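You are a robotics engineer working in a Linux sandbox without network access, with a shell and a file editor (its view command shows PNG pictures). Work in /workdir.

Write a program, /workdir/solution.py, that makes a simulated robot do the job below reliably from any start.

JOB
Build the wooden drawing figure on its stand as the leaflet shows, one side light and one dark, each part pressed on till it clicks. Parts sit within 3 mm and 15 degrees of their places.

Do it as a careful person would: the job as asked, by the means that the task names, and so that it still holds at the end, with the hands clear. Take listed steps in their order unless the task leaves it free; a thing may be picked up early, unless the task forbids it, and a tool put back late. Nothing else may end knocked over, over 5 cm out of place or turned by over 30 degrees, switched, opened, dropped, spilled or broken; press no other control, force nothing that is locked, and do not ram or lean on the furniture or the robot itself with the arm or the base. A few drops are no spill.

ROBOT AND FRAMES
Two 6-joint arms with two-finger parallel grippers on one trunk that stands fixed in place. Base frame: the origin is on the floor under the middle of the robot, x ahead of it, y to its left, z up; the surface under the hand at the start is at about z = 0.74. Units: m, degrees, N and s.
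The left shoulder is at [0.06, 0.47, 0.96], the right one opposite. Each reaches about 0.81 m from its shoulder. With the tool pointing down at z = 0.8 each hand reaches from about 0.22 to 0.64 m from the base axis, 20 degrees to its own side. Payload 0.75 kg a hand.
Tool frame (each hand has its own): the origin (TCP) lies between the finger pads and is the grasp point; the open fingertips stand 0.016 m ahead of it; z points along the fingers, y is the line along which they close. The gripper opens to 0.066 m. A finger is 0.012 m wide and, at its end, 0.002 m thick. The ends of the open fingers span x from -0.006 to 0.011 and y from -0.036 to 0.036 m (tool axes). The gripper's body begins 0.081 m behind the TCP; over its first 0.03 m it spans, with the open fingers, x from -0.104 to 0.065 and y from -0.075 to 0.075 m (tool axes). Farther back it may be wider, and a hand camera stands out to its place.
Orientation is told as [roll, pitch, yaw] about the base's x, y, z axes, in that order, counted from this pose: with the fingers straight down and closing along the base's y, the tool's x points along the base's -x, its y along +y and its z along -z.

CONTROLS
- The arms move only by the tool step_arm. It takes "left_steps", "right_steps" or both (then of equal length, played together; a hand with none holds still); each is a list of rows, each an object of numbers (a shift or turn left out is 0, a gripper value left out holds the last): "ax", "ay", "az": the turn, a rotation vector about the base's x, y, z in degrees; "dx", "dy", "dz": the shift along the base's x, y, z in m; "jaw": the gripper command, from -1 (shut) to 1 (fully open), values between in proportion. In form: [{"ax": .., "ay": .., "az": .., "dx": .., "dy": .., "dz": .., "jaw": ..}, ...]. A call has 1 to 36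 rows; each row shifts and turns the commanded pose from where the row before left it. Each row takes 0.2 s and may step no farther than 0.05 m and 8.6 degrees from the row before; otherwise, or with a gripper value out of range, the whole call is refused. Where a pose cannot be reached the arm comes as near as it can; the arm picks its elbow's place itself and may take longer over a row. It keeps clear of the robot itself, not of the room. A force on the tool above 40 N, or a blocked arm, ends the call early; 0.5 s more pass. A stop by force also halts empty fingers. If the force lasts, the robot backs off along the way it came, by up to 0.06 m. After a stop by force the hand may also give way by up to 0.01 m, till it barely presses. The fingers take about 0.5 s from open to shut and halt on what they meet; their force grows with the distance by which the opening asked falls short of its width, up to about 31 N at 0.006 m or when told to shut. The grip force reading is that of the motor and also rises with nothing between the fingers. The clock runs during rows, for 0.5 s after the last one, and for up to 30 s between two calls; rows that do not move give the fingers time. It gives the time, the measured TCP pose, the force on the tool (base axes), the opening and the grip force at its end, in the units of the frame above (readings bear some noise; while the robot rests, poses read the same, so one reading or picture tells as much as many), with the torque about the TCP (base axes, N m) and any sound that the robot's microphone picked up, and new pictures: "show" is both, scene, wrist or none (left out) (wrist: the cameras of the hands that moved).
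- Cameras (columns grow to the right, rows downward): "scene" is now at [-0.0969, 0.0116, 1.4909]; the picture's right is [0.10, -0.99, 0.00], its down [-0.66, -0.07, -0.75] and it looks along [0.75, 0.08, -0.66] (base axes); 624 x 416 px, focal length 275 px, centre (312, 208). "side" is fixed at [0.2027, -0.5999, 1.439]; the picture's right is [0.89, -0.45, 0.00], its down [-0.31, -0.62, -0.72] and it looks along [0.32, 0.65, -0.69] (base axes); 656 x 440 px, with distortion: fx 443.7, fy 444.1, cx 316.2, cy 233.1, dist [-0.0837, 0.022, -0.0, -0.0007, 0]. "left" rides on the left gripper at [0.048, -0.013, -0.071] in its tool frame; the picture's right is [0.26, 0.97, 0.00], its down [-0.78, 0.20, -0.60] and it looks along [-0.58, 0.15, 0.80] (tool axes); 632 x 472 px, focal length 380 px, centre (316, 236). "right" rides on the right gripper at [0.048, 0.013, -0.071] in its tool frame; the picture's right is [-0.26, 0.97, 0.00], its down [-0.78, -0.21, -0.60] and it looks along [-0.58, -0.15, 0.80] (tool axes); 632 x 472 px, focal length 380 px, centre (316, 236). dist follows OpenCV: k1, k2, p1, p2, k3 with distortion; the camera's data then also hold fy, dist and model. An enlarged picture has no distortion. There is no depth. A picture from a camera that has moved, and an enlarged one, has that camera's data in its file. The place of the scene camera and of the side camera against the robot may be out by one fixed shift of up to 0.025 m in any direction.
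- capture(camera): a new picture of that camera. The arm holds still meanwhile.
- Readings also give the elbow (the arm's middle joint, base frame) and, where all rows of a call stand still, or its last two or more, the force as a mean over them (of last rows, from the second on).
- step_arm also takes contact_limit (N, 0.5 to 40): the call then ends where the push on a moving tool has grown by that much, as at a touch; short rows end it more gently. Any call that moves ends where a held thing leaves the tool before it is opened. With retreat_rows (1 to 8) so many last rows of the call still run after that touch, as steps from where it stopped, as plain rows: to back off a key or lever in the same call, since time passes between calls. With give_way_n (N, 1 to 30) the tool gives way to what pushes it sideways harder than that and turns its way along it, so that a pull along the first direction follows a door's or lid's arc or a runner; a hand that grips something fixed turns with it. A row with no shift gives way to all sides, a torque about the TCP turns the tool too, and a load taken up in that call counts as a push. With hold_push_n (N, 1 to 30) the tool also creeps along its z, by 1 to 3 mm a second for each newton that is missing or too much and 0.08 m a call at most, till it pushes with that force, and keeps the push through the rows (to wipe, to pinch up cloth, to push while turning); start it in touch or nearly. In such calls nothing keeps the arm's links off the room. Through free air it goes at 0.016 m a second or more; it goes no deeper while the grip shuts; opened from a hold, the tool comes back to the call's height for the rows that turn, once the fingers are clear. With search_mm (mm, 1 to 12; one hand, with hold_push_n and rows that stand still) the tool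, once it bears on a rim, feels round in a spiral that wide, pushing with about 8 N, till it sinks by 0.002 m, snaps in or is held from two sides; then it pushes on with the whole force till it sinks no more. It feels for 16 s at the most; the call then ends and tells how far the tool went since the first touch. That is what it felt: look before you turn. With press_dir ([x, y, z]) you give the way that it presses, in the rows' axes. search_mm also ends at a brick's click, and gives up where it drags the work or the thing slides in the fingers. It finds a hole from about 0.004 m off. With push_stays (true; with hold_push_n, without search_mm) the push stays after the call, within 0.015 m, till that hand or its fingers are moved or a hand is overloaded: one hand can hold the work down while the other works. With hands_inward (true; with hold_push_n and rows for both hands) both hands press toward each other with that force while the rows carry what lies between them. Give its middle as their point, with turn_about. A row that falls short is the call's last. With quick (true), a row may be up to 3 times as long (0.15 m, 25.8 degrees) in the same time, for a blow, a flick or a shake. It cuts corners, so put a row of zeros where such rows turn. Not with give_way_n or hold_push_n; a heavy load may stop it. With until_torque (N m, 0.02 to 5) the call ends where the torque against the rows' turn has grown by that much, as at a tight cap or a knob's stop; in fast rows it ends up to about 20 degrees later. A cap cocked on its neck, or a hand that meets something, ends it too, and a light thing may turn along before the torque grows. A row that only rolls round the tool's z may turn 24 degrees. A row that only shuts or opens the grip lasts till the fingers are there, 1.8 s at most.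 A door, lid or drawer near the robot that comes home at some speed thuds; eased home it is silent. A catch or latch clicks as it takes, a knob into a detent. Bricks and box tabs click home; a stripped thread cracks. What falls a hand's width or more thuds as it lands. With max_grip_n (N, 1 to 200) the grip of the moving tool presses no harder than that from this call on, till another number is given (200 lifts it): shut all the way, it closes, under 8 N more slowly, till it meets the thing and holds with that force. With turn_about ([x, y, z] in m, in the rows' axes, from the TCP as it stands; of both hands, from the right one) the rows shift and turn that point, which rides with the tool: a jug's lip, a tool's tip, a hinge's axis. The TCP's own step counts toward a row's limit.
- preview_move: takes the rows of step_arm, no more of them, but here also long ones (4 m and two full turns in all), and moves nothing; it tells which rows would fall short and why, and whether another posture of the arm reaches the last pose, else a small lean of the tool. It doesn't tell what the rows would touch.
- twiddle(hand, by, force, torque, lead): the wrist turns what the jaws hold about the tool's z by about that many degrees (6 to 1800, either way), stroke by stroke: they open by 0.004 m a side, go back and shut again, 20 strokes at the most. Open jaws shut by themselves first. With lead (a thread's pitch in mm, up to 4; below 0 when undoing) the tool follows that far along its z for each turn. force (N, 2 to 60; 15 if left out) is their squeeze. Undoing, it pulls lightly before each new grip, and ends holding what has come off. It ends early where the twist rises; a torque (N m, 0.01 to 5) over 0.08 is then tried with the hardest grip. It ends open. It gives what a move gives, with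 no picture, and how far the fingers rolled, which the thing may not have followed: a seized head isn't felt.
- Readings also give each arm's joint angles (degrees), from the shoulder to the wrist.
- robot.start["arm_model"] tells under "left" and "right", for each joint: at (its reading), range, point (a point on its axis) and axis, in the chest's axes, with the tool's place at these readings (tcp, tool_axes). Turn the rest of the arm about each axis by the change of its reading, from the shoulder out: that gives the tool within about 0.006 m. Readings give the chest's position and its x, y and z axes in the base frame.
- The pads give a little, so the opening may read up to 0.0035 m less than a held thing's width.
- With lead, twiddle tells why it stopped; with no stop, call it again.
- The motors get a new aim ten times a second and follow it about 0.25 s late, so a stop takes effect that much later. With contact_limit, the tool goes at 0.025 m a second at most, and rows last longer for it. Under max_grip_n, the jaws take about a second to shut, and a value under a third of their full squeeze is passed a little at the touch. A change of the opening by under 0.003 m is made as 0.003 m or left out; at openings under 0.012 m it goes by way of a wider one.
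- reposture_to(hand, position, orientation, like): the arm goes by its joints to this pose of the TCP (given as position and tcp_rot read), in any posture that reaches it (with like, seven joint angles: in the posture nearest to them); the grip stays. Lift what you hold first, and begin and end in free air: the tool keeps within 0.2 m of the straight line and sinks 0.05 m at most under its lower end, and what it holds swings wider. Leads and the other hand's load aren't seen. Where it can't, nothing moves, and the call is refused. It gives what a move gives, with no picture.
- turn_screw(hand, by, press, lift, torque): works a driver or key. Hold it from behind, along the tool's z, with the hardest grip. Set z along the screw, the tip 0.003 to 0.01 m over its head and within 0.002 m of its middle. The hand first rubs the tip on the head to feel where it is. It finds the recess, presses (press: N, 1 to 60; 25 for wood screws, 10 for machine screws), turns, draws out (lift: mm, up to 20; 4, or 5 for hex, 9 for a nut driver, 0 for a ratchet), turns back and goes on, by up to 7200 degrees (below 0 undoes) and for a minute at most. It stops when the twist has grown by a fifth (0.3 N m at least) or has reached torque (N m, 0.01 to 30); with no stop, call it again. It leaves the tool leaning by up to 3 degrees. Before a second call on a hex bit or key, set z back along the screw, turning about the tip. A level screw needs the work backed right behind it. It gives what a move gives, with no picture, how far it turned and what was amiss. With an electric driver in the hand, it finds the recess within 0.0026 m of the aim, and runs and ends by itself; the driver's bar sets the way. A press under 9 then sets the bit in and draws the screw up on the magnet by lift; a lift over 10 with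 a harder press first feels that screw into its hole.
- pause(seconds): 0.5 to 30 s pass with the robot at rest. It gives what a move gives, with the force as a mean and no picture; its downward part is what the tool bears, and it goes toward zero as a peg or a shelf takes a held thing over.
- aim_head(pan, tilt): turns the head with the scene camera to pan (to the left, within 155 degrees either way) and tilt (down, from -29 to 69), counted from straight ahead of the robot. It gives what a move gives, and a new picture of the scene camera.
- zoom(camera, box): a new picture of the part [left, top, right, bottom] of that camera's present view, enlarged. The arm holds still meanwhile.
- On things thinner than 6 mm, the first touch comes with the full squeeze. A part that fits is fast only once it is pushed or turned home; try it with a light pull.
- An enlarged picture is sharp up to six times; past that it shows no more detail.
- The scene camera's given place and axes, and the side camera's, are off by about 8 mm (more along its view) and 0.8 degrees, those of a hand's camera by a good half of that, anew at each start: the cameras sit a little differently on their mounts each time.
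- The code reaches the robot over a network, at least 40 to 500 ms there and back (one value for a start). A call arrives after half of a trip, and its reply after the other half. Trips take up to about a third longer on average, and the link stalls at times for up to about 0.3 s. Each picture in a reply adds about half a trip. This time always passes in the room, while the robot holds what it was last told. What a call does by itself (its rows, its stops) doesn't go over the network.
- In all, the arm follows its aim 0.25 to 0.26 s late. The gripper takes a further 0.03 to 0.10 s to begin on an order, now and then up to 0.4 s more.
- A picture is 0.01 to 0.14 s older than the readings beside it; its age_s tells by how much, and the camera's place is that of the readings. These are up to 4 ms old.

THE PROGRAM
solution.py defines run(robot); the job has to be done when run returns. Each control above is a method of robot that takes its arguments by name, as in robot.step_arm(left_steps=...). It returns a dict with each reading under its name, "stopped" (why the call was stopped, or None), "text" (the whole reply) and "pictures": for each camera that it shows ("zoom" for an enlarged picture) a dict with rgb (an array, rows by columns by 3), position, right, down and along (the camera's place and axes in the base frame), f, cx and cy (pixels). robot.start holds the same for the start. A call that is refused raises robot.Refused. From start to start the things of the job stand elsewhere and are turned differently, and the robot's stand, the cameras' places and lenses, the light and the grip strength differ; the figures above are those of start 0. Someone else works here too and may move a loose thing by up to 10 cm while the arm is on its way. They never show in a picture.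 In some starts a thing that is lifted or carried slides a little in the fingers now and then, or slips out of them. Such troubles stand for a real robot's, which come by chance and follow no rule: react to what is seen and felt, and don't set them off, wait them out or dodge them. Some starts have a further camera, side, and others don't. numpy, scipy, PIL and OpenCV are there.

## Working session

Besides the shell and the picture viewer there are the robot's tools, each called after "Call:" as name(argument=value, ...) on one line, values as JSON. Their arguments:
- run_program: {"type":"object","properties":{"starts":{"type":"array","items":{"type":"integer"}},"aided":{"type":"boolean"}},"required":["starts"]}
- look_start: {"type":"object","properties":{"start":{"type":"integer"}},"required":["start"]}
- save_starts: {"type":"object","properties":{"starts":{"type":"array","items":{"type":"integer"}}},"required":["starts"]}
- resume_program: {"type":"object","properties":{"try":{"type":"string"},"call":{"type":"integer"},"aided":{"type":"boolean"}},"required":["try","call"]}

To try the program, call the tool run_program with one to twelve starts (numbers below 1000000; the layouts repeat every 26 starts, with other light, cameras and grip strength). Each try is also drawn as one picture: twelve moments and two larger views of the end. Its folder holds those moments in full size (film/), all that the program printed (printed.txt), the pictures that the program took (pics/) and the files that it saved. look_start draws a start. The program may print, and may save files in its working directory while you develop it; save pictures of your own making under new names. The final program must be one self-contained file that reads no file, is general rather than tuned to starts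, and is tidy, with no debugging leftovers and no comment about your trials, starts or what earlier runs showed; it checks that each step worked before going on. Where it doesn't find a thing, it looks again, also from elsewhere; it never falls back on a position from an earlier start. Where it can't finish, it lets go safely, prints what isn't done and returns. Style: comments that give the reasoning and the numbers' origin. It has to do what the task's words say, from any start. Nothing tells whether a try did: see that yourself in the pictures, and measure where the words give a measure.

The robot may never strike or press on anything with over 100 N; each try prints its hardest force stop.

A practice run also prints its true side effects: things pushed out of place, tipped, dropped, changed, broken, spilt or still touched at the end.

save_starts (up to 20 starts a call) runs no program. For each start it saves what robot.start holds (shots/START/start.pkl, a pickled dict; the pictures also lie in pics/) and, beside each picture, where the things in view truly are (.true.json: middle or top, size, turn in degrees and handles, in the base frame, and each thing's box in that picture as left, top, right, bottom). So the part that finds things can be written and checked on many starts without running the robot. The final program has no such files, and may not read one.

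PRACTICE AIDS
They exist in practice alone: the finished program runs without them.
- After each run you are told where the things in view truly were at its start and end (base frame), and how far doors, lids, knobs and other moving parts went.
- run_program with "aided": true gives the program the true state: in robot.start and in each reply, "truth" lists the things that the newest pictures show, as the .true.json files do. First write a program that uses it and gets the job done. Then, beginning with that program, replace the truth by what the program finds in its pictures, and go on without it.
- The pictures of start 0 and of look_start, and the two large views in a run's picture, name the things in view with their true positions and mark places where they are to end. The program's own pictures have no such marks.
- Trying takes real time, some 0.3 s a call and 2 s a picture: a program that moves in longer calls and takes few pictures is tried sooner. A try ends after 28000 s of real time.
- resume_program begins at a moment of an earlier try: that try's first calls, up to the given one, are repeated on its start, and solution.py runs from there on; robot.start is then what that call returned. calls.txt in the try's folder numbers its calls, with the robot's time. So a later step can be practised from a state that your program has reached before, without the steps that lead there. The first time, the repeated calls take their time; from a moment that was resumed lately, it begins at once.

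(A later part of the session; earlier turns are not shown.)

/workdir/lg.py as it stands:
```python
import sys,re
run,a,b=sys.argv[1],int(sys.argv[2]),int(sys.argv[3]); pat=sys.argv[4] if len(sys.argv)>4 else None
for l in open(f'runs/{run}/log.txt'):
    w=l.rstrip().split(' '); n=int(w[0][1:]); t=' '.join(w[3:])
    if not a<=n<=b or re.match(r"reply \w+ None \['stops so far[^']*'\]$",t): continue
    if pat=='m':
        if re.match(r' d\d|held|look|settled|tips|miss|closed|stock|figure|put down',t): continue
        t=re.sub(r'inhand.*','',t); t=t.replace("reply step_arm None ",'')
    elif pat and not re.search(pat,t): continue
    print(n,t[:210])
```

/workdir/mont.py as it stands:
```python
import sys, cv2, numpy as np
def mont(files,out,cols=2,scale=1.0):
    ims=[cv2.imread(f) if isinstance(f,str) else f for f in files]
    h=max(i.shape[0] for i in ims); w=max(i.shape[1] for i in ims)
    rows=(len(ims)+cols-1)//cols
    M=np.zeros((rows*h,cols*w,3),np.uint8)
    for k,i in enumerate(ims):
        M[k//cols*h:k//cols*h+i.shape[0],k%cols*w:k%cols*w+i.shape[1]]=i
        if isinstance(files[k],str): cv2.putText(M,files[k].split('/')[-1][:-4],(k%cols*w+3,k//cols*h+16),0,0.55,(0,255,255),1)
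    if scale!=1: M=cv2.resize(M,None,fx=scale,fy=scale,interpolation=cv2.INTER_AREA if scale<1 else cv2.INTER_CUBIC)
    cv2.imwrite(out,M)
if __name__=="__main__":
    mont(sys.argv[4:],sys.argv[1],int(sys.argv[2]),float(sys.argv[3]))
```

Call:
run_program(starts=[86,95,83,84,88,89,90,92,93,97])

```text
start 86: the program ran to its end; ended at 1708 s after 925 calls; force stops 0; side effects: none; picture: runs/046_start86/film.png
truly, at the start (base frame, m): weighted figure stand middle [0.462, -0.03, 0.83], turned -90.0 degrees; light foot middle [0.315, -0.187, 0.757], turned -178.0 degrees; light shin middle [0.299, 0.117, 0.751], turned -129.0 degrees; light thigh middle [0.588, 0.243, 0.755], turned 43.0 degrees; dark foot middle [0.367, -0.14, 0.761], turned -90.0 degrees; dark shin middle [0.473, -0.182, 0.757], turned -74.0 degrees; dark thigh middle [0.539, -0.12, 0.759], turned -72.0 degrees; hips middle [0.581, -0.009, 0.756], turned -107.0 degrees; chest middle [0.307, 0.022, 0.76], turned -159.0 degrees; head middle [0.527, 0.19, 0.772], turned -90.0 degrees; light upper arm middle [0.443, 0.294, 0.748], turned 34.0 degrees; light forearm middle [0.53, 0.149, 0.755], turned -23.0 degrees; light hand middle [0.29, 0.238, 0.746], turned -171.0 degrees; dark upper arm middle [0.344, -0.105, 0.757], turned -82.0 degrees; dark forearm middle [0.404, -0.186, 0.755], turned 29.0 degrees; dark hand middle [0.577, -0.197, 0.751], turned -104.0 degrees
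truly, at the end (base frame, m): weighted figure stand middle [0.464, -0.029, 0.83], turned -90.0 degrees; light foot middle [0.454, -0.009, 0.781], turned -95.0 degrees; light shin middle [0.464, -0.01, 0.817], turned -41.0 degrees; light thigh middle [0.464, -0.01, 0.876], turned 121.0 degrees; dark foot middle [0.454, -0.047, 0.781], turned -93.0 degrees; dark shin middle [0.464, -0.048, 0.817], turned -107.0 degrees; dark thigh middle [0.464, -0.048, 0.876], turned -77.0 degrees; hips middle [0.464, -0.029, 0.924], turned 89.0 degrees; chest middle [0.464, -0.029, 0.972], turned -90.0 degrees; head middle [0.464, -0.029, 1.024], turned -87.0 degrees; light upper arm middle [0.464, 0.008, 1.024], turned 74.0 degrees; light forearm middle [0.464, 0.008, 1.066], turned 78.0 degrees; light hand middle [0.464, 0.008, 1.098], turned 90.0 degrees; dark upper arm middle [0.464, -0.066, 1.024], turned -74.0 degrees; dark forearm middle [0.464, -0.066, 1.066], turned -110.0 degrees; dark hand middle [0.464, -0.066, 1.098], turned 89.0 degrees
The figure is built; every part was heard to click.
925 calls 3516 s

start 95: the program ran to its end; ended at 1206 s after 858 calls; force stops 0; side effects: none; picture: runs/046_start95/film.png
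truly, at the start (base frame, m): weighted figure stand middle [0.468, 0.033, 0.83], turned -89.0 degrees; light foot middle [0.292, -0.009, 0.749], turned -55.0 degrees; light shin middle [0.292, 0.147, 0.749], turned 78.0 degrees; light thigh middle [0.615, 0.23, 0.75], turned 63.0 degrees; dark foot middle [0.403, -0.085, 0.758], turned 88.0 degrees; dark shin middle [0.413, -0.187, 0.757], turned 98.0 degrees; dark thigh middle [0.348, -0.25, 0.759], turned -71.0 degrees; hips middle [0.594, 0.017, 0.755], turned -123.0 degrees; chest middle [0.63, -0.138, 0.755], turned -78.0 degrees; head middle [0.529, 0.254, 0.772], turned -89.0 degrees; light upper arm middle [0.596, -0.046, 0.751], turned 70.0 degrees; light forearm middle [0.274, 0.288, 0.746], turned 119.0 degrees; light hand middle [0.483, 0.306, 0.755], turned -35.0 degrees; dark upper arm middle [0.369, -0.172, 0.757], turned 104.0 degrees; dark forearm middle [0.379, -0.008, 0.755], turned 68.0 degrees; dark hand middle [0.367, 0.103, 0.755], turned -167.0 degrees
truly, at the end (base frame, m): weighted figure stand middle [0.469, 0.033, 0.83], turned -89.0 degrees; light foot middle [0.458, 0.053, 0.781], turned -93.0 degrees; light shin middle [0.469, 0.052, 0.817], turned 75.0 degrees; light thigh middle [0.469, 0.052, 0.876], turned 108.0 degrees; dark foot middle [0.459, 0.014, 0.781], turned -90.0 degrees; dark shin middle [0.47, 0.014, 0.817], turned -73.0 degrees; dark thigh middle [0.47, 0.014, 0.876], turned -73.0 degrees; hips middle [0.469, 0.033, 0.924], turned 91.0 degrees; chest middle [0.469, 0.033, 0.972], turned -88.0 degrees; head middle [0.469, 0.033, 1.024], turned -82.0 degrees; light upper arm middle [0.468, 0.07, 1.024], turned 75.0 degrees; light forearm middle [0.468, 0.07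, 1.066], turned 78.0 degrees; light hand middle [0.468, 0.07, 1.098], turned 94.0 degrees; dark upper arm middle [0.47, -0.004, 1.024], turned -71.0 degrees; dark forearm middle [0.47, -0.004, 1.066], turned -106.0 degrees; dark hand middle [0.47, -0.004, 1.098], turned 90.0 degrees
The figure is built; every part was heard to click.
858 calls 2885 s

start 83: the program ran to its end; ended at 1533 s after 1031 calls; force stops 0; side effects: none; picture: runs/046_start83/film.png
truly, at the start (base frame, m): weighted figure stand middle [0.359, 0.017, 0.83], turned 177.0 degrees; light foot middle [0.294, -0.111, 0.749], turned 126.0 degrees; light shin middle [0.4, 0.166, 0.757], turned -158.0 degrees; light thigh middle [0.276, 0.239, 0.75], turned -141.0 degrees; dark foot middle [0.444, -0.184, 0.758], turned -163.0 degrees; dark shin middle [0.347, -0.25, 0.757], turned -150.0 degrees; dark thigh middle [0.49, -0.237, 0.759], turned 105.0 degrees; hips middle [0.606, -0.04, 0.755], turned -171.0 degrees; chest middle [0.58, -0.161, 0.759], turned 62.0 degrees; head middle [0.527, 0.19, 0.772], turned -90.0 degrees; light upper arm middle [0.544, 0.056, 0.757], turned 115.0 degrees; light forearm middle [0.402, 0.268, 0.755], turned 99.0 degrees; light hand middle [0.614, 0.179, 0.746], turned -70.0 degrees; dark upper arm middle [0.422, -0.12, 0.757], turned 180.0 degrees; dark forearm middle [0.381, -0.071, 0.755], turned -142.0 degrees; dark hand middle [0.518, -0.121, 0.755], turned -72.0 degrees
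truly, at the end (base frame, m): weighted figure stand middle [0.426, 0.001, 0.83], turned -90.0 degrees; light foot middle [0.416, 0.021, 0.781], turned -91.0 degrees; light shin middle [0.426, 0.02, 0.817], turned 79.0 degrees; light thigh middle [0.426, 0.02, 0.876], turned 110.0 degrees; dark foot middle [0.416, -0.018, 0.781], turned -91.0 degrees; dark shin middle [0.426, -0.018, 0.817], turned -73.0 degrees; dark thigh middle [0.426, -0.018, 0.876], turned -108.0 degrees; hips middle [0.426, 0.001, 0.924], turned 90.0 degrees; chest middle [0.426, 0.001, 0.972], turned -90.0 degrees; head middle [0.426, 0.001, 1.024], turned -81.0 degrees; light upper arm middle [0.426, 0.038, 1.024], turned 101.0 degrees; light forearm middle [0.426, 0.038, 1.066], turned 79.0 degrees; light hand middle [0.426, 0.038, 1.098], turned 94.0 degrees; dark upper arm middle [0.426, -0.036, 1.024], turned -73.0 degrees; dark forearm middle [0.426, -0.036, 1.066], turned -73.0 degrees; dark hand middle [0.426, -0.036, 1.098], turned 90.0 degrees
Setback at the dark foot: the dark foot sits too far askew in the fingers.
  at call 234
The figure is built; every part was heard to click.
1031 calls 3456 s

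start 84: the program ran to its end; ended at 1626 s after 967 calls; force stops 0; side effects: none; picture: runs/046_start84/film.png
truly, at the start (base frame, m): weighted figure stand middle [0.519, 0.043, 0.83], turned 73.0 degrees; light foot middle [0.503, -0.056, 0.758], turned 23.0 degrees; light shin middle [0.268, 0.163, 0.748], turned -12.0 degrees; light thigh middle [0.555, 0.238, 0.759], turned -45.0 degrees; dark foot middle [0.386, -0.269, 0.758], turned 113.0 degrees; dark shin middle [0.392, -0.16, 0.757], turned -54.0 degrees; dark thigh middle [0.338, -0.324, 0.759], turned -49.0 degrees; hips middle [0.34, -0.026, 0.764], turned 116.0 degrees; chest middle [0.594, -0.114, 0.757], turned 39.0 degrees; head middle [0.527, 0.19, 0.772], turned -90.0 degrees; light upper arm middle [0.297, -0.107, 0.748], turned 152.0 degrees; light forearm middle [0.507, 0.266, 0.755], turned -160.0 degrees; light hand middle [0.624, 0.099, 0.746], turned -151.0 degrees; dark upper arm middle [0.447, -0.182, 0.757], turned -42.0 degrees; dark forearm middle [0.34, -0.101, 0.755], turned -22.0 degrees; dark hand middle [0.288, -0.255, 0.746], turned 122.0 degrees
truly, at the end (base frame, m): weighted figure stand middle [0.429, -0.002, 0.83], turned -94.0 degrees; light foot middle [0.42, 0.018, 0.781], turned -94.0 degrees; light shin middle [0.43, 0.017, 0.817], turned -178.0 degrees; light thigh middle [0.43, 0.017, 0.876], turned 73.0 degrees; dark foot middle [0.417, -0.02, 0.781], turned -93.0 degrees; dark shin middle [0.428, -0.021, 0.817], turned -108.0 degrees; dark thigh middle [0.428, -0.021, 0.876], turned -80.0 degrees; hips middle [0.429, -0.002, 0.924], turned 86.0 degrees; chest middle [0.429, -0.002, 0.972], turned -93.0 degrees; head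 middle [0.429, -0.002, 1.024], turned 161.0 degrees; light upper arm middle [0.431, 0.035, 1.024], turned 124.0 degrees; light forearm middle [0.431, 0.035, 1.066], turned 102.0 degrees; light hand middle [0.431, 0.035, 1.098], turned 90.0 degrees; dark upper arm middle [0.427, -0.039, 1.024], turned -78.0 degrees; dark forearm middle [0.427, -0.039, 1.066], turned -121.0 degrees; dark hand middle [0.427, -0.039, 1.098], turned 85.0 degrees
The figure is built; every part was heard to click.
967 calls 3644 s

start 88: the program ran to its end; ended at 1340 s after 972 calls; force stops 0; side effects: none; picture: runs/046_start88/film.png
truly, at the start (base frame, m): weighted figure stand middle [0.585, 0.028, 0.827], turned 15.0 degrees; light foot middle [0.415, 0.4, 0.749], turned -49.0 degrees; light shin middle [0.275, 0.245, 0.749], turned 123.0 degrees; light thigh middle [0.537, 0.332, 0.759], turned 11.0 degrees; dark foot middle [0.353, -0.069, 0.758], turned 89.0 degrees; dark shin middle [0.412, -0.173, 0.757], turned -53.0 degrees; dark thigh middle [0.445, -0.287, 0.75], turned -87.0 degrees; hips middle [0.584, 0.144, 0.757], turned 165.0 degrees; chest middle [0.562, -0.097, 0.763], turned 90.0 degrees; head middle [0.527, 0.29, 0.772], turned -90.0 degrees; light upper arm middle [0.352, 0.197, 0.757], turned -16.0 degrees; light forearm middle [0.617, 0.236, 0.746], turned 152.0 degrees; light hand middle [0.574, 0.21, 0.748], turned -164.0 degrees; dark upper arm middle [0.352, 0.026, 0.757], turned -28.0 degrees; dark forearm middle [0.342, -0.017, 0.755], turned 50.0 degrees; dark hand middle [0.485, -0.103, 0.755], turned 72.0 degrees
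truly, at the end (base frame, m): weighted figure stand middle [0.435, 0.027, 0.83], turned -88.0 degrees; light foot middle [0.424, 0.046, 0.781], turned -88.0 degrees; light shin middle [0.434, 0.046, 0.817], turned 80.0 degrees; light thigh middle [0.434, 0.046, 0.876], turned 80.0 degrees; dark foot middle [0.426, 0.007, 0.781], turned -86.0 degrees; dark shin middle [0.436, 0.008, 0.817], turned -111.0 degrees; dark thigh middle [0.436, 0.008, 0.876], turned -73.0 degrees; hips middle [0.435, 0.027, 0.924], turned 90.0 degrees; chest middle [0.435, 0.027, 0.972], turned -88.0 degrees; head middle [0.435, 0.027, 1.024], turned -74.0 degrees; light upper arm middle [0.434, 0.064, 1.024], turned 100.0 degrees; light forearm middle [0.434, 0.064, 1.066], turned 102.0 degrees; light hand middle [0.434, 0.064, 1.098], turned 90.0 degrees; dark upper arm middle [0.436, -0.01, 1.024], turned -74.0 degrees; dark forearm middle [0.436, -0.01, 1.066], turned -64.0 degrees; dark hand middle [0.436, -0.01, 1.098], turned 91.0 degrees
The figure is built; every part was heard to click.
972 calls 3177 s

start 89: the program ran to its end; ended at 1925 s after 947 calls; force stops 0; side effects: none; picture: runs/046_start89/film.png
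truly, at the start (base frame, m): weighted figure stand middle [0.33, 0.176, 0.826], turned 160.0 degrees; light foot middle [0.63, 0.046, 0.753], turned 2.0 degrees; light shin middle [0.381, 0.303, 0.757], turned -138.0 degrees; light thigh middle [0.516, 0.337, 0.759], turned 176.0 degrees; dark foot middle [0.394, 0.011, 0.758], turned 13.0 degrees; dark shin middle [0.461, -0.155, 0.757], turned 168.0 degrees; dark thigh middle [0.473, -0.229, 0.759], turned -73.0 degrees; hips middle [0.636, 0.132, 0.756], turned 33.0 degrees; chest middle [0.612, -0.041, 0.764], turned 76.0 degrees; head middle [0.577, 0.289, 0.772], turned -89.0 degrees; light upper arm middle [0.466, 0.171, 0.757], turned -117.0 degrees; light forearm middle [0.477, 0.386, 0.746], turned 84.0 degrees; light hand middle [0.653, 0.234, 0.746], turned 129.0 degrees; dark upper arm middle [0.389, -0.142, 0.757], turned 176.0 degrees; dark forearm middle [0.481, -0.078, 0.755], turned -139.0 degrees; dark hand middle [0.538, -0.196, 0.755], turned 148.0 degrees
truly, at the end (base frame, m): weighted figure stand middle [0.43, -0.002, 0.83], turned -89.0 degrees; light foot middle [0.419, 0.017, 0.781], turned -90.0 degrees; light shin middle [0.43, 0.017, 0.817], turned 67.0 degrees; light thigh middle [0.43, 0.017, 0.876], turned 76.0 degrees; dark foot middle [0.42, -0.021, 0.781], turned -91.0 degrees; dark shin middle [0.43, -0.021, 0.817], turned -102.0 degrees; dark thigh middle [0.43, -0.021, 0.876], turned -104.0 degrees; hips middle [0.43, -0.002, 0.924], turned 89.0 degrees; chest middle [0.43, -0.002, 0.972], turned -90.0 degrees; head middle [0.43, -0.002, 1.024], turned -106.0 degrees; light upper arm middle [0.43, 0.035, 1.024], turned 77.0 degrees; light forearm middle [0.43, 0.035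, 1.066], turned -163.0 degrees; light hand middle [0.43, 0.035, 1.098], turned 96.0 degrees; dark upper arm middle [0.43, -0.039, 1.024], turned -105.0 degrees; dark forearm middle [0.43, -0.039, 1.066], turned -131.0 degrees; dark hand middle [0.43, -0.039, 1.098], turned 90.0 degrees
Setback at the stand: the left arm was stopped (stopped in row 28 (left hand): the held thing left the tool; the commanded pose is now the measured one).
  at call 45
The figure is built; every part was heard to click.
947 calls 3805 s

start 90: the program ran to its end; ended at 1523 s after 965 calls; force stops 0; side effects: none; picture: runs/046_start90/film.png
truly, at the start (base frame, m): weighted figure stand middle [0.602, 0.109, 0.826], turned -3.0 degrees; light foot middle [0.343, 0.15, 0.758], turned -75.0 degrees; light shin middle [0.326, 0.327, 0.748], turned 141.0 degrees; light thigh middle [0.454, 0.45, 0.75], turned -127.0 degrees; dark foot middle [0.468, 0.033, 0.758], turned -82.0 degrees; dark shin middle [0.396, 0.089, 0.757], turned -65.0 degrees; dark thigh middle [0.414, 0.204, 0.759], turned 53.0 degrees; hips middle [0.485, 0.141, 0.764], turned -176.0 degrees; chest middle [0.502, -0.065, 0.764], turned -166.0 degrees; head middle [0.556, 0.333, 0.772], turned -96.0 degrees; light upper arm middle [0.48, 0.46, 0.748], turned 46.0 degrees; light forearm middle [0.482, 0.247, 0.755], turned -91.0 degrees; light hand middle [0.537, 0.423, 0.747], turned 82.0 degrees; dark upper arm middle [0.359, 0.098, 0.757], turned -23.0 degrees; dark forearm middle [0.342, 0.05, 0.755], turned -87.0 degrees; dark hand middle [0.307, -0.16, 0.754], turned 168.0 degrees
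truly, at the end (base frame, m): weighted figure stand middle [0.369, 0.01, 0.83], turned -90.0 degrees; light foot middle [0.359, 0.029, 0.781], turned -91.0 degrees; light shin middle [0.37, 0.029, 0.817], turned 96.0 degrees; light thigh middle [0.37, 0.029, 0.876], turned -99.0 degrees; dark foot middle [0.359, -0.009, 0.781], turned -91.0 degrees; dark shin middle [0.369, -0.009, 0.817], turned -72.0 degrees; dark thigh middle [0.369, -0.009, 0.876], turned -155.0 degrees; hips middle [0.369, 0.01, 0.924], turned 87.0 degrees; chest middle [0.369, 0.01, 0.972], turned -91.0 degrees; head middle [0.369, 0.01, 1.024], turned -130.0 degrees; light upper arm middle [0.37, 0.047, 1.024], turned 74.0 degrees; light forearm middle [0.37, 0.047, 1.066], turned 75.0 degrees; light hand middle [0.37, 0.047, 1.098], turned 90.0 degrees; dark upper arm middle [0.369, -0.027, 1.024], turned -135.0 degrees; dark forearm middle [0.369, -0.027, 1.066], turned -76.0 degrees; dark hand middle [0.369, -0.027, 1.098], turned 87.0 degrees
The figure is built; every part was heard to click.
965 calls 3378 s

start 92: the program ran to its end; ended at 1387 s after 964 calls; force stops 0; side effects: none; picture: runs/046_start92/film.png
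truly, at the start (base frame, m): weighted figure stand middle [0.332, -0.039, 0.826], turned -41.0 degrees; light foot middle [0.553, -0.033, 0.758], turned -166.0 degrees; light shin middle [0.395, 0.111, 0.757], turned -118.0 degrees; light thigh middle [0.332, 0.236, 0.75], turned 78.0 degrees; dark foot middle [0.412, -0.241, 0.758], turned -55.0 degrees; dark shin middle [0.461, -0.161, 0.757], turned -102.0 degrees; dark thigh middle [0.601, -0.249, 0.759], turned -147.0 degrees; hips middle [0.608, -0.179, 0.764], turned -66.0 degrees; chest middle [0.331, -0.192, 0.755], turned -91.0 degrees; head middle [0.577, 0.19, 0.772], turned -90.0 degrees; light upper arm middle [0.517, 0.082, 0.757], turned -174.0 degrees; light forearm middle [0.644, 0.199, 0.746], turned 2.0 degrees; light hand middle [0.383, 0.223, 0.755], turned -144.0 degrees; dark upper arm middle [0.468, -0.229, 0.757], turned 117.0 degrees; dark forearm middle [0.455, -0.108, 0.755], turned 153.0 degrees; dark hand middle [0.455, -0.352, 0.746], turned -47.0 degrees
truly, at the end (base frame, m): weighted figure stand middle [0.423, 0.004, 0.83], turned -89.0 degrees; light foot middle [0.413, 0.023, 0.781], turned -89.0 degrees; light shin middle [0.423, 0.023, 0.817], turned 107.0 degrees; light thigh middle [0.423, 0.023, 0.876], turned 106.0 degrees; dark foot middle [0.413, -0.015, 0.781], turned -89.0 degrees; dark shin middle [0.424, -0.015, 0.817], turned -105.0 degrees; dark thigh middle [0.424, -0.015, 0.876], turned -68.0 degrees; hips middle [0.423, 0.004, 0.924], turned 91.0 degrees; chest middle [0.423, 0.004, 0.972], turned -90.0 degrees; head middle [0.423, 0.004, 1.024], turned -113.0 degrees; light upper arm middle [0.423, 0.041, 1.024], turned 100.0 degrees; light forearm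 middle [0.423, 0.041, 1.066], turned -72.0 degrees; light hand middle [0.423, 0.041, 1.098], turned 94.0 degrees; dark upper arm middle [0.423, -0.033, 1.024], turned -74.0 degrees; dark forearm middle [0.423, -0.033, 1.066], turned -71.0 degrees; dark hand middle [0.423, -0.033, 1.098], turned 90.0 degrees
The figure is built; every part was heard to click.
964 calls 3028 s

start 93: the program ran to its end; ended at 1737 s after 1255 calls; force stops 0; side effects: none; picture: runs/046_start93/film.png
truly, at the start (base frame, m): weighted figure stand middle [0.543, 0.115, 0.83], turned 162.0 degrees; light foot middle [0.282, 0.14, 0.749], turned -111.0 degrees; light shin middle [0.279, 0.289, 0.748], turned -23.0 degrees; light thigh middle [0.421, 0.369, 0.759], turned -68.0 degrees; dark foot middle [0.471, 0.012, 0.758], turned -53.0 degrees; dark shin middle [0.405, -0.046, 0.757], turned -63.0 degrees; dark thigh middle [0.555, -0.222, 0.75], turned 135.0 degrees; hips middle [0.614, 0.22, 0.755], turned 23.0 degrees; chest middle [0.426, -0.219, 0.755], turned 134.0 degrees; head middle [0.533, 0.332, 0.772], turned -90.0 degrees; light upper arm middle [0.397, 0.175, 0.757], turned 49.0 degrees; light forearm middle [0.58, 0.386, 0.752], turned -29.0 degrees; light hand middle [0.288, 0.387, 0.746], turned 46.0 degrees; dark upper arm middle [0.38, 0.065, 0.757], turned -52.0 degrees; dark forearm middle [0.462, -0.049, 0.755], turned -57.0 degrees; dark hand middle [0.583, 0.018, 0.747], turned -174.0 degrees
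truly, at the end (base frame, m): weighted figure stand middle [0.481, 0.072, 0.83], turned -76.0 degrees; light foot middle [0.466, 0.088, 0.781], turned -76.0 degrees; light shin middle [0.476, 0.091, 0.817], turned -18.0 degrees; light thigh middle [0.476, 0.091, 0.876], turned 102.0 degrees; dark foot middle [0.476, 0.051, 0.781], turned -74.0 degrees; dark shin middle [0.485, 0.054, 0.817], turned -112.0 degrees; dark thigh middle [0.485, 0.054, 0.876], turned 63.0 degrees; hips middle [0.481, 0.072, 0.924], turned 103.0 degrees; chest middle [0.481, 0.072, 0.972], turned -77.0 degrees; head middle [0.481, 0.072, 1.024], turned -74.0 degrees; light upper arm middle [0.473, 0.108, 1.024], turned 100.0 degrees; light forearm middle [0.473, 0.108, 1.066], turned 68.0 degrees; light hand middle [0.473, 0.108, 1.098], turned 106.0 degrees; dark upper arm middle [0.489, 0.036, 1.024], turned -80.0 degrees; dark forearm middle [0.489, 0.036, 1.066], turned -78.0 degrees; dark hand middle [0.584, 0.038, 0.746], turned 171.0 degrees
Setback at the light foot: the light foot and its seat don't show where they should.
  at call 226
Setback at the chest: the chest and its seat don't show where they should.
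  at call 690
Setback at the chest: the chest and its seat don't show where they should.
  at call 791
Setback at the dark hand: no hand can take the dark hand.
  at call 1217
Setback at the dark hand: no hand can take the dark hand.
  at call 1232
Setback at the dark hand: no hand can take the dark hand.
  at call 1245
Setback at the dark hand: no hand can take the dark hand.
  at call 1255
1255 calls 3954 s

start 97: the program ran to its end; ended at 1757 s after 1002 calls; force stops 0; side effects: none; picture: runs/046_start97/film.png
truly, at the start (base frame, m): weighted figure stand middle [0.486, 0.071, 0.83], turned -159.0 degrees; light foot middle [0.29, 0.168, 0.749], turned 48.0 degrees; light shin middle [0.344, 0.251, 0.757], turned -19.0 degrees; light thigh middle [0.275, 0.347, 0.75], turned 167.0 degrees; dark foot middle [0.356, -0.109, 0.758], turned -125.0 degrees; dark shin middle [0.465, -0.045, 0.757], turned 123.0 degrees; dark thigh middle [0.384, -0.267, 0.75], turned -39.0 degrees; hips middle [0.301, 0.055, 0.756], turned -37.0 degrees; chest middle [0.531, -0.21, 0.764], turned 78.0 degrees; head middle [0.527, 0.29, 0.772], turned -90.0 degrees; light upper arm middle [0.584, 0.077, 0.748], turned -178.0 degrees; light forearm middle [0.454, 0.366, 0.755], turned 1.0 degrees; light hand middle [0.312, 0.344, 0.751], turned -111.0 degrees; dark upper arm middle [0.426, -0.121, 0.757], turned -164.0 degrees; dark forearm middle [0.382, 0.024, 0.755], turned 74.0 degrees; dark hand middle [0.302, -0.173, 0.748], turned -53.0 degrees
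truly, at the end (base frame, m): weighted figure stand middle [0.467, 0.037, 0.83], turned -91.0 degrees; light foot middle [0.457, 0.056, 0.781], turned -92.0 degrees; light shin middle [0.467, 0.056, 0.817], turned 106.0 degrees; light thigh middle [0.467, 0.056, 0.876], turned 106.0 degrees; dark foot middle [0.456, 0.018, 0.781], turned -92.0 degrees; dark shin middle [0.467, 0.018, 0.817], turned -116.0 degrees; dark thigh middle [0.467, 0.018, 0.876], turned -15.0 degrees; hips middle [0.467, 0.037, 0.924], turned 89.0 degrees; chest middle [0.467, 0.037, 0.972], turned -90.0 degrees; head middle [0.467, 0.037, 1.024], turned 132.0 degrees; light upper arm middle [0.467, 0.074, 1.024], turned 75.0 degrees; light forearm middle [0.467, 0.074, 1.066], turned 74.0 degrees; light hand middle [0.467, 0.074, 1.098], turned 90.0 degrees; dark upper arm middle [0.467, 0.0, 1.024], turned -164.0 degrees; dark forearm middle [0.467, 0.0, 1.066], turned -104.0 degrees; dark hand middle [0.467, 0.0, 1.098], turned 89.0 degrees
Setback at the stand: the left arm was stopped (stopped in row 12 (left hand): the held thing left the tool; the commanded pose is now the measured one).
  at call 22
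Setback at the light hand: the left arm was stopped (out of reach).
  at call 889
The figure is built. Pressed home and seen to be so, though no click was heard: light forearm
1002 calls 3642 s
```

```bash
cd /workdir && sort -k4 -n /tmp/mem.log | tail -2; python3 lg.py 046_start93 0 2000 'STEP|SETBACK|BUILT' | cut -c1-170
```

```text
05:59:10 Mem: 3984 2080 1317 13 876 1903 236024 232836 230408
05:57:40 Mem: 3984 2083 1406 13 783 1901 235996 232812 230392
10 STEP hips left 3.48 False False [0.0 0.0] True [2.3 4.1 -8.8] [4.4 7.6 4.7]
31 STEP dark foot right 21.61 False False [0.0 0.0] True [-1.3 2.2 -9.7] [4.8 -8.4 -2.6]
55 STEP dark hand left 52.56 False True [0.0 0.0] False [2.2 -6.0 -7.7] [2.6 -7.2 6.4]
68 STEP dark hand right 52.78 False True [0.0 0.0] False [-5.5 4.6 -6.9] [5.3 -4.5 -7.2]
89 STEP dark hand right 63.20 False True [0.0 0.0] False [7.5 -2.2 -6.2] [-6.3 0.4 -7.8]
109 STEP dark hand right 57.42 False True [0.0 0.0] False [6.6 -3.2 -6.8] [-6.2 2.7 -7.3]
121 STEP stand left 9.19 True False [0.0 0.0] True [4.8 1.3 -8.7] [-8.4 -2.2 -5.0]
153 STEP light foot left 17.20 False False [0.0 0.0] True [-0.0 -8.3 -5.6] [0.0 5.6 -8.3]
176 STEP light foot left 10.21 True False [0.0 0.0] True [5.8 1.5 -8.0] [7.7 2.0 6.0]
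226 SETBACK the light foot and its seat don't show where they should
243 BUILT light foot 0 [0.0 0.0 0.2]
243 STEP dark foot right 9.43 False False [0.0 0.0] True [0.0 6.9 -7.2] [0.0 7.2 6.9]
268 STEP dark foot right 4.57 True False [0.0 0.0] True [7.4 1.9 -6.4] [-6.2 -1.6 -7.7]
340 BUILT dark foot 0 [-0.0 0.0 0.6]
340 STEP light shin left 0.01 True False [0.0 0.0] True [0.7 -9.4 -3.4] [-0.3 3.4 -9.4]
381 BUILT light shin 0 [0.0 0.0 -0.0]
381 STEP dark shin right 0.02 True False [0.0 0.0] True [0.9 9.3 -3.4] [-0.3 -3.4 -9.4]
428 BUILT dark shin 0 [-0.0 -0.0 -0.0]
428 STEP light thigh left 0.01 True False [0.0 0.0] True [0.7 -9.4 -3.4] [-0.2 3.4 -9.4]
473 BUILT light thigh 0 [-0.0 -0.0 -0.0]
473 STEP dark thigh right 0.51 True False [0.0 0.0] True [-0.7 9.4 -3.4] [-0.3 3.4 9.4]
527 BUILT dark thigh 0 [0.0 -0.0 0.0]
527 STEP hips left 2.45 True False [0.0 0.0] False [9.1 2.3 -3.4] [-3.3 -0.9 -9.4]
572 BUILT hips 0 [-0.0 0.0 0.6]
572 STEP chest right 19.79 False False [0.0 0.0] False [7.2 -4.1 -5.6] [-4.8 2.8 -8.3]
594 STEP chest right 14.82 True False [0.0 0.0] False [8.0 2.0 -5.6] [-5.4 -1.4 -8.3]
690 SETBACK the chest and its seat don't show where they should
714 STEP chest right 22.01 False True [0.0 0.0] False [3.3 -4.8 -8.2] [3.5 -7.4 5.7]
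735 STEP chest right 15.62 True False [0.0 0.0] False [9.1 2.2 -3.4] [-3.3 -0.8 -9.4]
791 SETBACK the chest and its seat don't show where they should
812 STEP chest right 19.61 True False [0.0 0.0] False [9.1 2.2 -3.4] [-3.3 -0.8 -9.4]
908 BUILT chest 1 [0.0 0.0 -1.9]
908 STEP head left 0.40 True False [0.0 0.0] True [0.6 -8.8 -4.7] [-0.3 4.7 -8.8]
960 BUILT head 0 [0.0 0.0 0.0]
960 STEP light upper arm left 1.12 True False [0.0 0.0] True [0.7 -9.8 -1.7] [-0.1 1.7 -9.9]
1003 BUILT light upper arm 0 [-0.0 0.0 0.0]
1003 STEP dark upper arm right 2.61 True False [0.0 0.0] True [-0.8 9.6 2.6] [0.2 -2.6 9.7]
1068 BUILT dark upper arm 0 [0.0 0.0 -0.0]
1068 STEP light forearm left 0.75 True False [0.0 0.0] True [0.8 -9.4 -3.4] [-0.3 3.4 -9.4]
1109 BUILT light forearm 0 [-0.0 0.0 -0.0]
1109 STEP dark forearm right 1.38 True False [0.0 0.0] True [0.8 9.6 2.6] [0.2 2.6 -9.7]
1160 BUILT dark forearm 0 [0.0 -0.0 0.0]
1160 STEP light hand left 10.51 True False [1.0 0.0] True [9.4 0.1 -3.5] [-3.5 -0.1 -9.4]
1217 BUILT light hand 0 [0.0 -0.0 1.2]
1217 SETBACK no hand can take the dark hand
1232 SETBACK no hand can take the dark hand
1245 SETBACK no hand can take the dark hand
1255 SETBACK no hand can take the dark hand
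```

View /workdir/runs/046_start93/film.png

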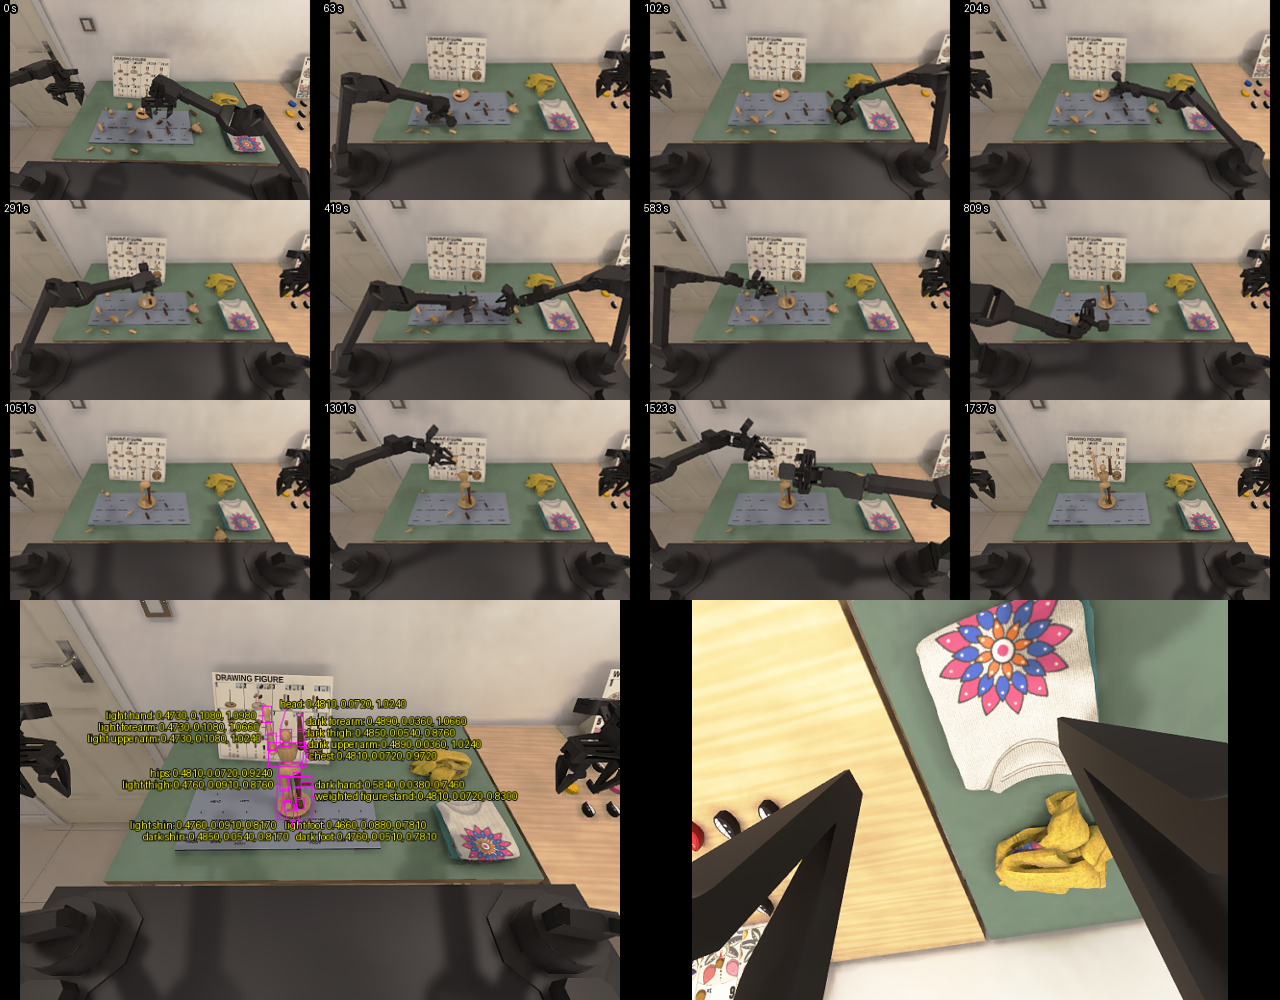

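```bash
cd /workdir && python3 lg.py 046_start93 50 245 | grep -v hypotheses | cut -c1-190
```

```text
50 look right d015 bo:0.80 [1.0 1.9 4.6] [1.2 0.8 -0.4]
51 put down 1 [1.0 -0.5 4.3] [-11.0 -8.9 17.2]
55 look right d016 daupar:0.82 ch:0.90 dafo:0.91 bo:0.58 [4.3 -1.1 0.3] [-1.0 0.1 -0.1]
55 STEP dark hand left 52.56 False True [0.0 0.0] False [2.2 -6.0 -7.7] [2.6 -7.2 6.4]
59 look left d017 st:0.92 daha:0.91 bo:0.87 [-1.5 -3.9 -0.9] [-1.3 2.1 -3.1]
61 look left d018 daha:0.79 bo:0.76 [-0.7 -4.3 -1.0] [-1.6 2.0 -3.3]
63 look left d019 daha:0.91 [-1.6 -4.1 -0.1] [-1.4 1.9 -3.5]
66 miss [10.3 -11.3 78.0] [-3.4 4.9 -2.6] tips 78.70 lean [-3.7 -33.8 0.0]
68 look left d020 st:0.93 daha:0.92 bo:0.85 [-1.7 -4.0 -1.2] [-1.3 2.2 -3.1]
68 STEP dark hand right 52.78 False True [0.0 0.0] False [-5.5 4.6 -6.9] [5.3 -4.5 -7.2]
72 look right d021 st:0.78 daha:0.91 [-6.2 3.8 1.7] [0.4 0.1 -1.9]
74 look right d022 daha:0.91 [-5.8 3.2 2.3] [0.6 0.0 -1.9]
76 look right d023 daha:0.91 [-5.6 3.1 2.1] [0.6 0.0 -1.9]
77 miss [-0.0 -0.0 0.4] [0.1 -0.0 0.2] tips 0.93 lean [-2.2 -35.4 0.0]
78 closed 5 0.80 34.90
81 look right d024 st:0.82 daha:0.41 [-5.7 2.1 1.8] [0.2 0.1 -1.7]
81 stock doubtful [] MISSING []
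89 shoulders 146 0.70 2.95
89 shoulders 162 0.70 3.65
89 stock doubtful [] stand:1.72 dark hand:1.65 MISSING []
89 STEP dark hand right 63.20 False True [0.0 0.0] False [7.5 -2.2 -6.2] [-6.3 0.4 -7.8]
92 look right d025 st:0.80 daha:0.81 [-2.3 2.4 3.7] [1.0 -0.5 -1.7]
94 look right d026 st:0.39 daha:0.91 [-2.1 1.5 3.1] [1.3 -0.5 -1.7]
96 look right d027 st:0.40 daha:0.89 [-2.1 0.8 3.1] [1.3 -0.6 -1.7]
99 miss [4.2 0.9 8.6] [0.0 -1.1 0.2] tips 9.15 lean [-1.2 -8.0 0.0]
101 look right d028 st:0.80 daha:0.83 [-2.1 2.1 3.2] [1.2 -1.0 -1.8]
109 shoulders 155 0.69 4.34
109 shoulders 158 0.74 5.09
109 stock doubtful [] stand:1.71 dark hand:1.64 MISSING []
109 STEP dark hand right 57.42 False True [0.0 0.0] False [6.6 -3.2 -6.8] [-6.2 2.7 -7.3]
112 look right d029 st:0.81 daha:0.84 [-3.8 3.8 1.0] [0.4 -0.7 -1.8]
114 look right d030 st:0.80 daha:0.88 [-2.7 3.2 2.1] [0.8 -0.9 -1.9]
116 look right d031 daha:0.86 [-2.2 2.8 2.5] [0.9 -0.9 -1.9]
117 miss [0.9 -1.5 0.6] [-0.1 -0.2 -0.0] tips 1.11 lean [1.1 -1.8 0.0]
118 closed 5 0.30 31.89
121 look right d032 st:0.80 daha:0.57 [-2.9 2.7 1.4] [0.5 -0.1 -1.0]
121 stock doubtful ['dark hand'] MISSING []
121 STEP stand left 9.19 True False [0.0 0.0] True [4.8 1.3 -8.7] [-8.4 -2.2 -5.0]
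125 look left d033 daupar:0.83 dafa:0.79 dash:0.92 daha:0.73 [5.2 -5.8 -0.2] [0.2 -0.5 -1.9]
127 look left d034 dafa:0.81 dash:0.92 daha:0.73 [5.6 -5.6 -0.4] [0.4 -0.5 -2.0]
129 look left d035 dafa:0.81 dash:0.89 daha:0.72 [5.7 -5.5 -0.5] [0.5 -0.5 -2.0]
130 miss [-0.4 0.2 -1.9] [0.1 -0.3 -0.2] tips 89.54 lean [0.0 -0.0 0.0]
131 closed 5 4.90 4.46
132 closed 200 4.70 4.46
134 held d036 st:0.77 [-2.2 -0.1 -0.9] [1.5 -0.3 2.0] 4.70 1
137 look left d037 he:0.90 lifa:0.65 daha:0.65 [0.3 -3.9 -4.7] [0.0 -0.3 -2.7]
139 look left d038 he:0.89 lifa:0.73 daha:0.82 [0.2 -3.2 -4.0] [0.3 -0.6 -2.8]
140 put down 1 [-1.6 3.5 3.6] [-6.8 7.9 -1.4]
145 look left d039 he:0.90 lifa:0.64 daha:0.90 st:0.82 [-1.2 -2.3 -4.2] [0.5 -0.4 -2.6]
153 shoulders 134 0.65 5.74
153 shoulders 146 0.70 6.44
153 stock doubtful [] stand:1.72 MISSING []
153 STEP light foot left 17.20 False False [0.0 0.0] True [-0.0 -8.3 -5.6] [0.0 5.6 -8.3]
156 look left d040 liupar:0.90 daupar:0.75 lish:0.83 lifo:0.86 hi:0.89 bo:0.87 [0.1 -0.4 3.3] [2.4 -0.2 -0.3]
158 look left d041 lifo:0.84 bo:0.82 [0.0 -1.2 2.1] [2.2 -0.2 -0.1]
160 look left d042 lifo:0.87 bo:0.76 [-0.6 -1.4 1.4] [1.8 0.1 -0.2]
163 miss [0.1 -0.1 2.6] [0.0 0.4 0.2] tips 3.05 lean [0.0 0.0 -0.0]
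164 closed 5 43.40 43.28
165 closed 200 42.90 43.28
167 held d043 lifo:0.82 [1.2 0.2 -0.8] [1.6 0.2 0.5] 42.90 1
169 look left d044 liupar:0.63 hi:0.72 [5.7 -4.0 -1.2] [0.6 -0.2 -2.6]
171 look left d045 lith:0.50 hi:0.41 [5.1 -3.8 -1.0] [0.4 -0.1 -2.4]
172 put down 1 [-0.5 0.2 0.5] [-7.9 1.6 11.4]
176 shoulders 36 0.90 7.34
176 look left d046 lith:0.77 he:0.88 liupar:0.81 lish:0.90 hi:0.54 lifo:0.78 bo:0.42 [4.7 -3.6 -0.7] [-0.5 -0.2 -2.1]
176 STEP light foot left 10.21 True False [0.0 0.0] True [5.8 1.5 -8.0] [7.7 2.0 6.0]
179 look left d047 lith:0.93 he:0.95 lifo:0.67 bo:0.83 [3.2 -1.1 -0.4] [2.2 1.2 -1.6]
181 look left d048 lith:0.93 lifo:0.71 bo:0.80 [2.7 -1.4 -0.0] [2.6 1.1 -1.7]
183 look left d049 lith:0.93 lifo:0.75 [2.7 -1.9 0.7] [2.8 1.0 -1.5]
184 miss [-0.9 1.0 0.4] [0.1 0.1 -0.1] tips 2.03 lean [0.0 0.0 -0.0]
185 closed 5 17.40 17.44
186 closed 200 16.90 17.44
188 held d050 lifo:0.81 [0.3 0.4 0.1] [-0.1 -2.0 1.3] 16.90 1
189 figure d051 st:0.82 None 0.82 [484.0 67.9 749.1] [0.0 -0.1 -76.2]
192 look left d052 liupar:0.91 daupar:0.91 daha:0.80 st:0.84 bo:0.80 [4.1 -5.1 -2.5] [0.1 -0.4 -2.7]
195 look right d053 liupar:0.68 daupar:0.73 dafa:0.76 daha:0.85 st:0.75 [-0.4 -4.0 -4.2] [0.2 1.8 -1.0]
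196 held d054 lifo:0.65 [-0.0 0.0 0.0] [-0.1 -0.4 -0.1] 16.90 1
198  d055 st:0.75 lifo:0.64
198  d056 st:0.75 lifo:0.64
198  d057 st:0.75 lifo:0.64
198 sight [-1.8 -25.9 56.5] [2.1 -0.4 0.9] off [4.1 -3.9 -2.4] [0.1 0.0 -3.2] site [484.0 69.5 749.8] [-0.0 0.0 -76.2]
203 held d058 lifo:0.40 [0.0 -0.0 0.1] [0.0 -0.2 -0.1] 16.90 10
205  d059 st:0.81 lifo:0.59
205  d060 st:0.81 lifo:0.59
205  d061 st:0.81 lifo:0.59
205 sight [-1.5 0.5 12.7] [0.0 1.1 0.3] off [4.5 -4.2 -2.3] [0.0 -0.1 -2.8] site [483.9 69.0 749.8] [-0.0 0.0 -76.1]
208 settled True False 3.10
209 held d062 lifo:0.45 [-0.1 0.0 0.1] [-0.2 -0.2 0.0] 16.90 1
211  d063 st:0.81 lifo:0.63
211  d064 st:0.81 lifo:0.63
211  d065 st:0.81 lifo:0.63
211 sight [0.2 -0.1 12.1] [0.2 0.1 -0.2] off [4.2 -4.3 -2.6] [0.0 -0.1 -2.9] site [483.9 68.6 749.8] [-0.0 0.0 -76.1]
214 settled True False 0.97
215 dip [-0.5 -0.2 7.4] [-1.2 1.9 5.1]
216 down [-0.0 -0.2 3.4] [-7.9 8.9 6.1]
217 held d066 lifo:0.20 [-0.1 0.1 -0.1] [-0.1 0.1 0.1] 16.60 10
219  d067 st:0.79 lifo:0.34
219  d068 st:0.79 lifo:0.34
219  d069 st:0.79 lifo:0.34
220 held d070 lifo:0.37 [-4.4 0.2 3.8] [-1.4 8.5 0.1] 16.60 10
222  d071 st:0.80 lifo:0.36
222  d072 st:0.80 lifo:0.36
222  d073 st:0.80 lifo:0.36
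226 SETBACK the light foot and its seat don't show where they should
227 look left d074 liupar:0.91 daupar:0.87 dafa:0.74 daha:0.77 st:0.75 lifo:0.52 bo:0.57 [3.7 -5.7 -1.8] [-0.1 -0.4 -2.8]
232 held d075 lifo:0.52 [-2.8 1.8 1.5] [-1.8 9.8 -2.5] 16.60 10
234  d076 st:0.80 lifo:0.48
234  d077 st:0.80 lifo:0.48
234  d078 st:0.80 lifo:0.48
234 sight [0.7 0.7 1.0] [9.1 -2.7 0.7] off [3.8 -5.6 -2.1] [0.1 -0.3 -2.9] site [483.4 67.1 749.9] [-0.1 0.0 -75.9]
235 push 3 [2.2 0.7 0.7] [-0.8 2.0 6.3] 16.60
236 push 6 [2.1 0.7 0.6] [0.5 -1.8 9.6] 16.60
237 push 9 [2.1 1.1 0.3] [1.6 -1.5 13.9] 16.60
238 reply step_arm None ['heard: snap']
238 push 12 [1.7 1.1 -0.3] [0.3 1.3 16.5] 16.60
239 eased [1.9 1.1 -0.4] [5.5 -9.1 0.6]
243 BUILT light foot 0 [0.0 0.0 0.2]
243 STEP dark foot right 9.43 False False [0.0 0.0] True [0.0 6.9 -7.2] [0.0 7.2 6.9]
```

```bash
cd /workdir/runs/046_start93 && python3 ../../mont.py /workdir/v/a.png 4 0.62 d017.jpg d018.jpg d019.jpg d021.jpg d023.jpg d024.jpg d025.jpg d027.jpg d029.jpg d031.jpg d032.jpg d039.jpg; awk '/^#63 /,/^#68 /' raw.txt | grep -E '^#|left_(position|joint|force)|heard|reach|meet' | cut -c1-160
```

```text
#63 capture {'camera': 'left'} 
#64 step_arm {'left_steps': ('7 rows', [0.014, -0.0012, 0.0376], None)} 
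left_position: [0.5867, 0.0092, 0.8227]
left_force: [-3.4, 2.5, -4.7]
left_joint angles: [48.2, 70.3, 0.0, 25.1, -30.5, 57.4, -129.1]
#65 step_arm {'left_steps': ('6 rows', [-0.0024, -0.0028, 0.0], None)} 
left_position: [0.5888, 0.0065, 0.8309]
left_force: [-3.2, 4.1, -1.3]
left_joint angles: [48.2, 70.1, 0.0, 24.2, -30.3, 57.3, -129.7]
#66 step_arm {'left_steps': ('4 rows', [0.0, 0.0, 0.0], None)} 
left_position: [0.5893, 0.0063, 0.8339]
left_force: [2.4, -2.8, -0.8]
left_joint angles: [48.2, 70.1, 0.0, 23.8, -30.3, 57.6, -129.9]
#67 step_arm {'left_steps': ('15 rows', [-0.0534, 0.0166, -0.0117], None)} 
left_position: [0.5372, 0.0269, 0.8188]
left_force: [14.6, -14.9, -4.3]
left_joint angles: [50.3, 53.9, 0.0, 58.3, -37.1, 44.2, -121.1]
#68 capture {'camera': 'left'} 
```

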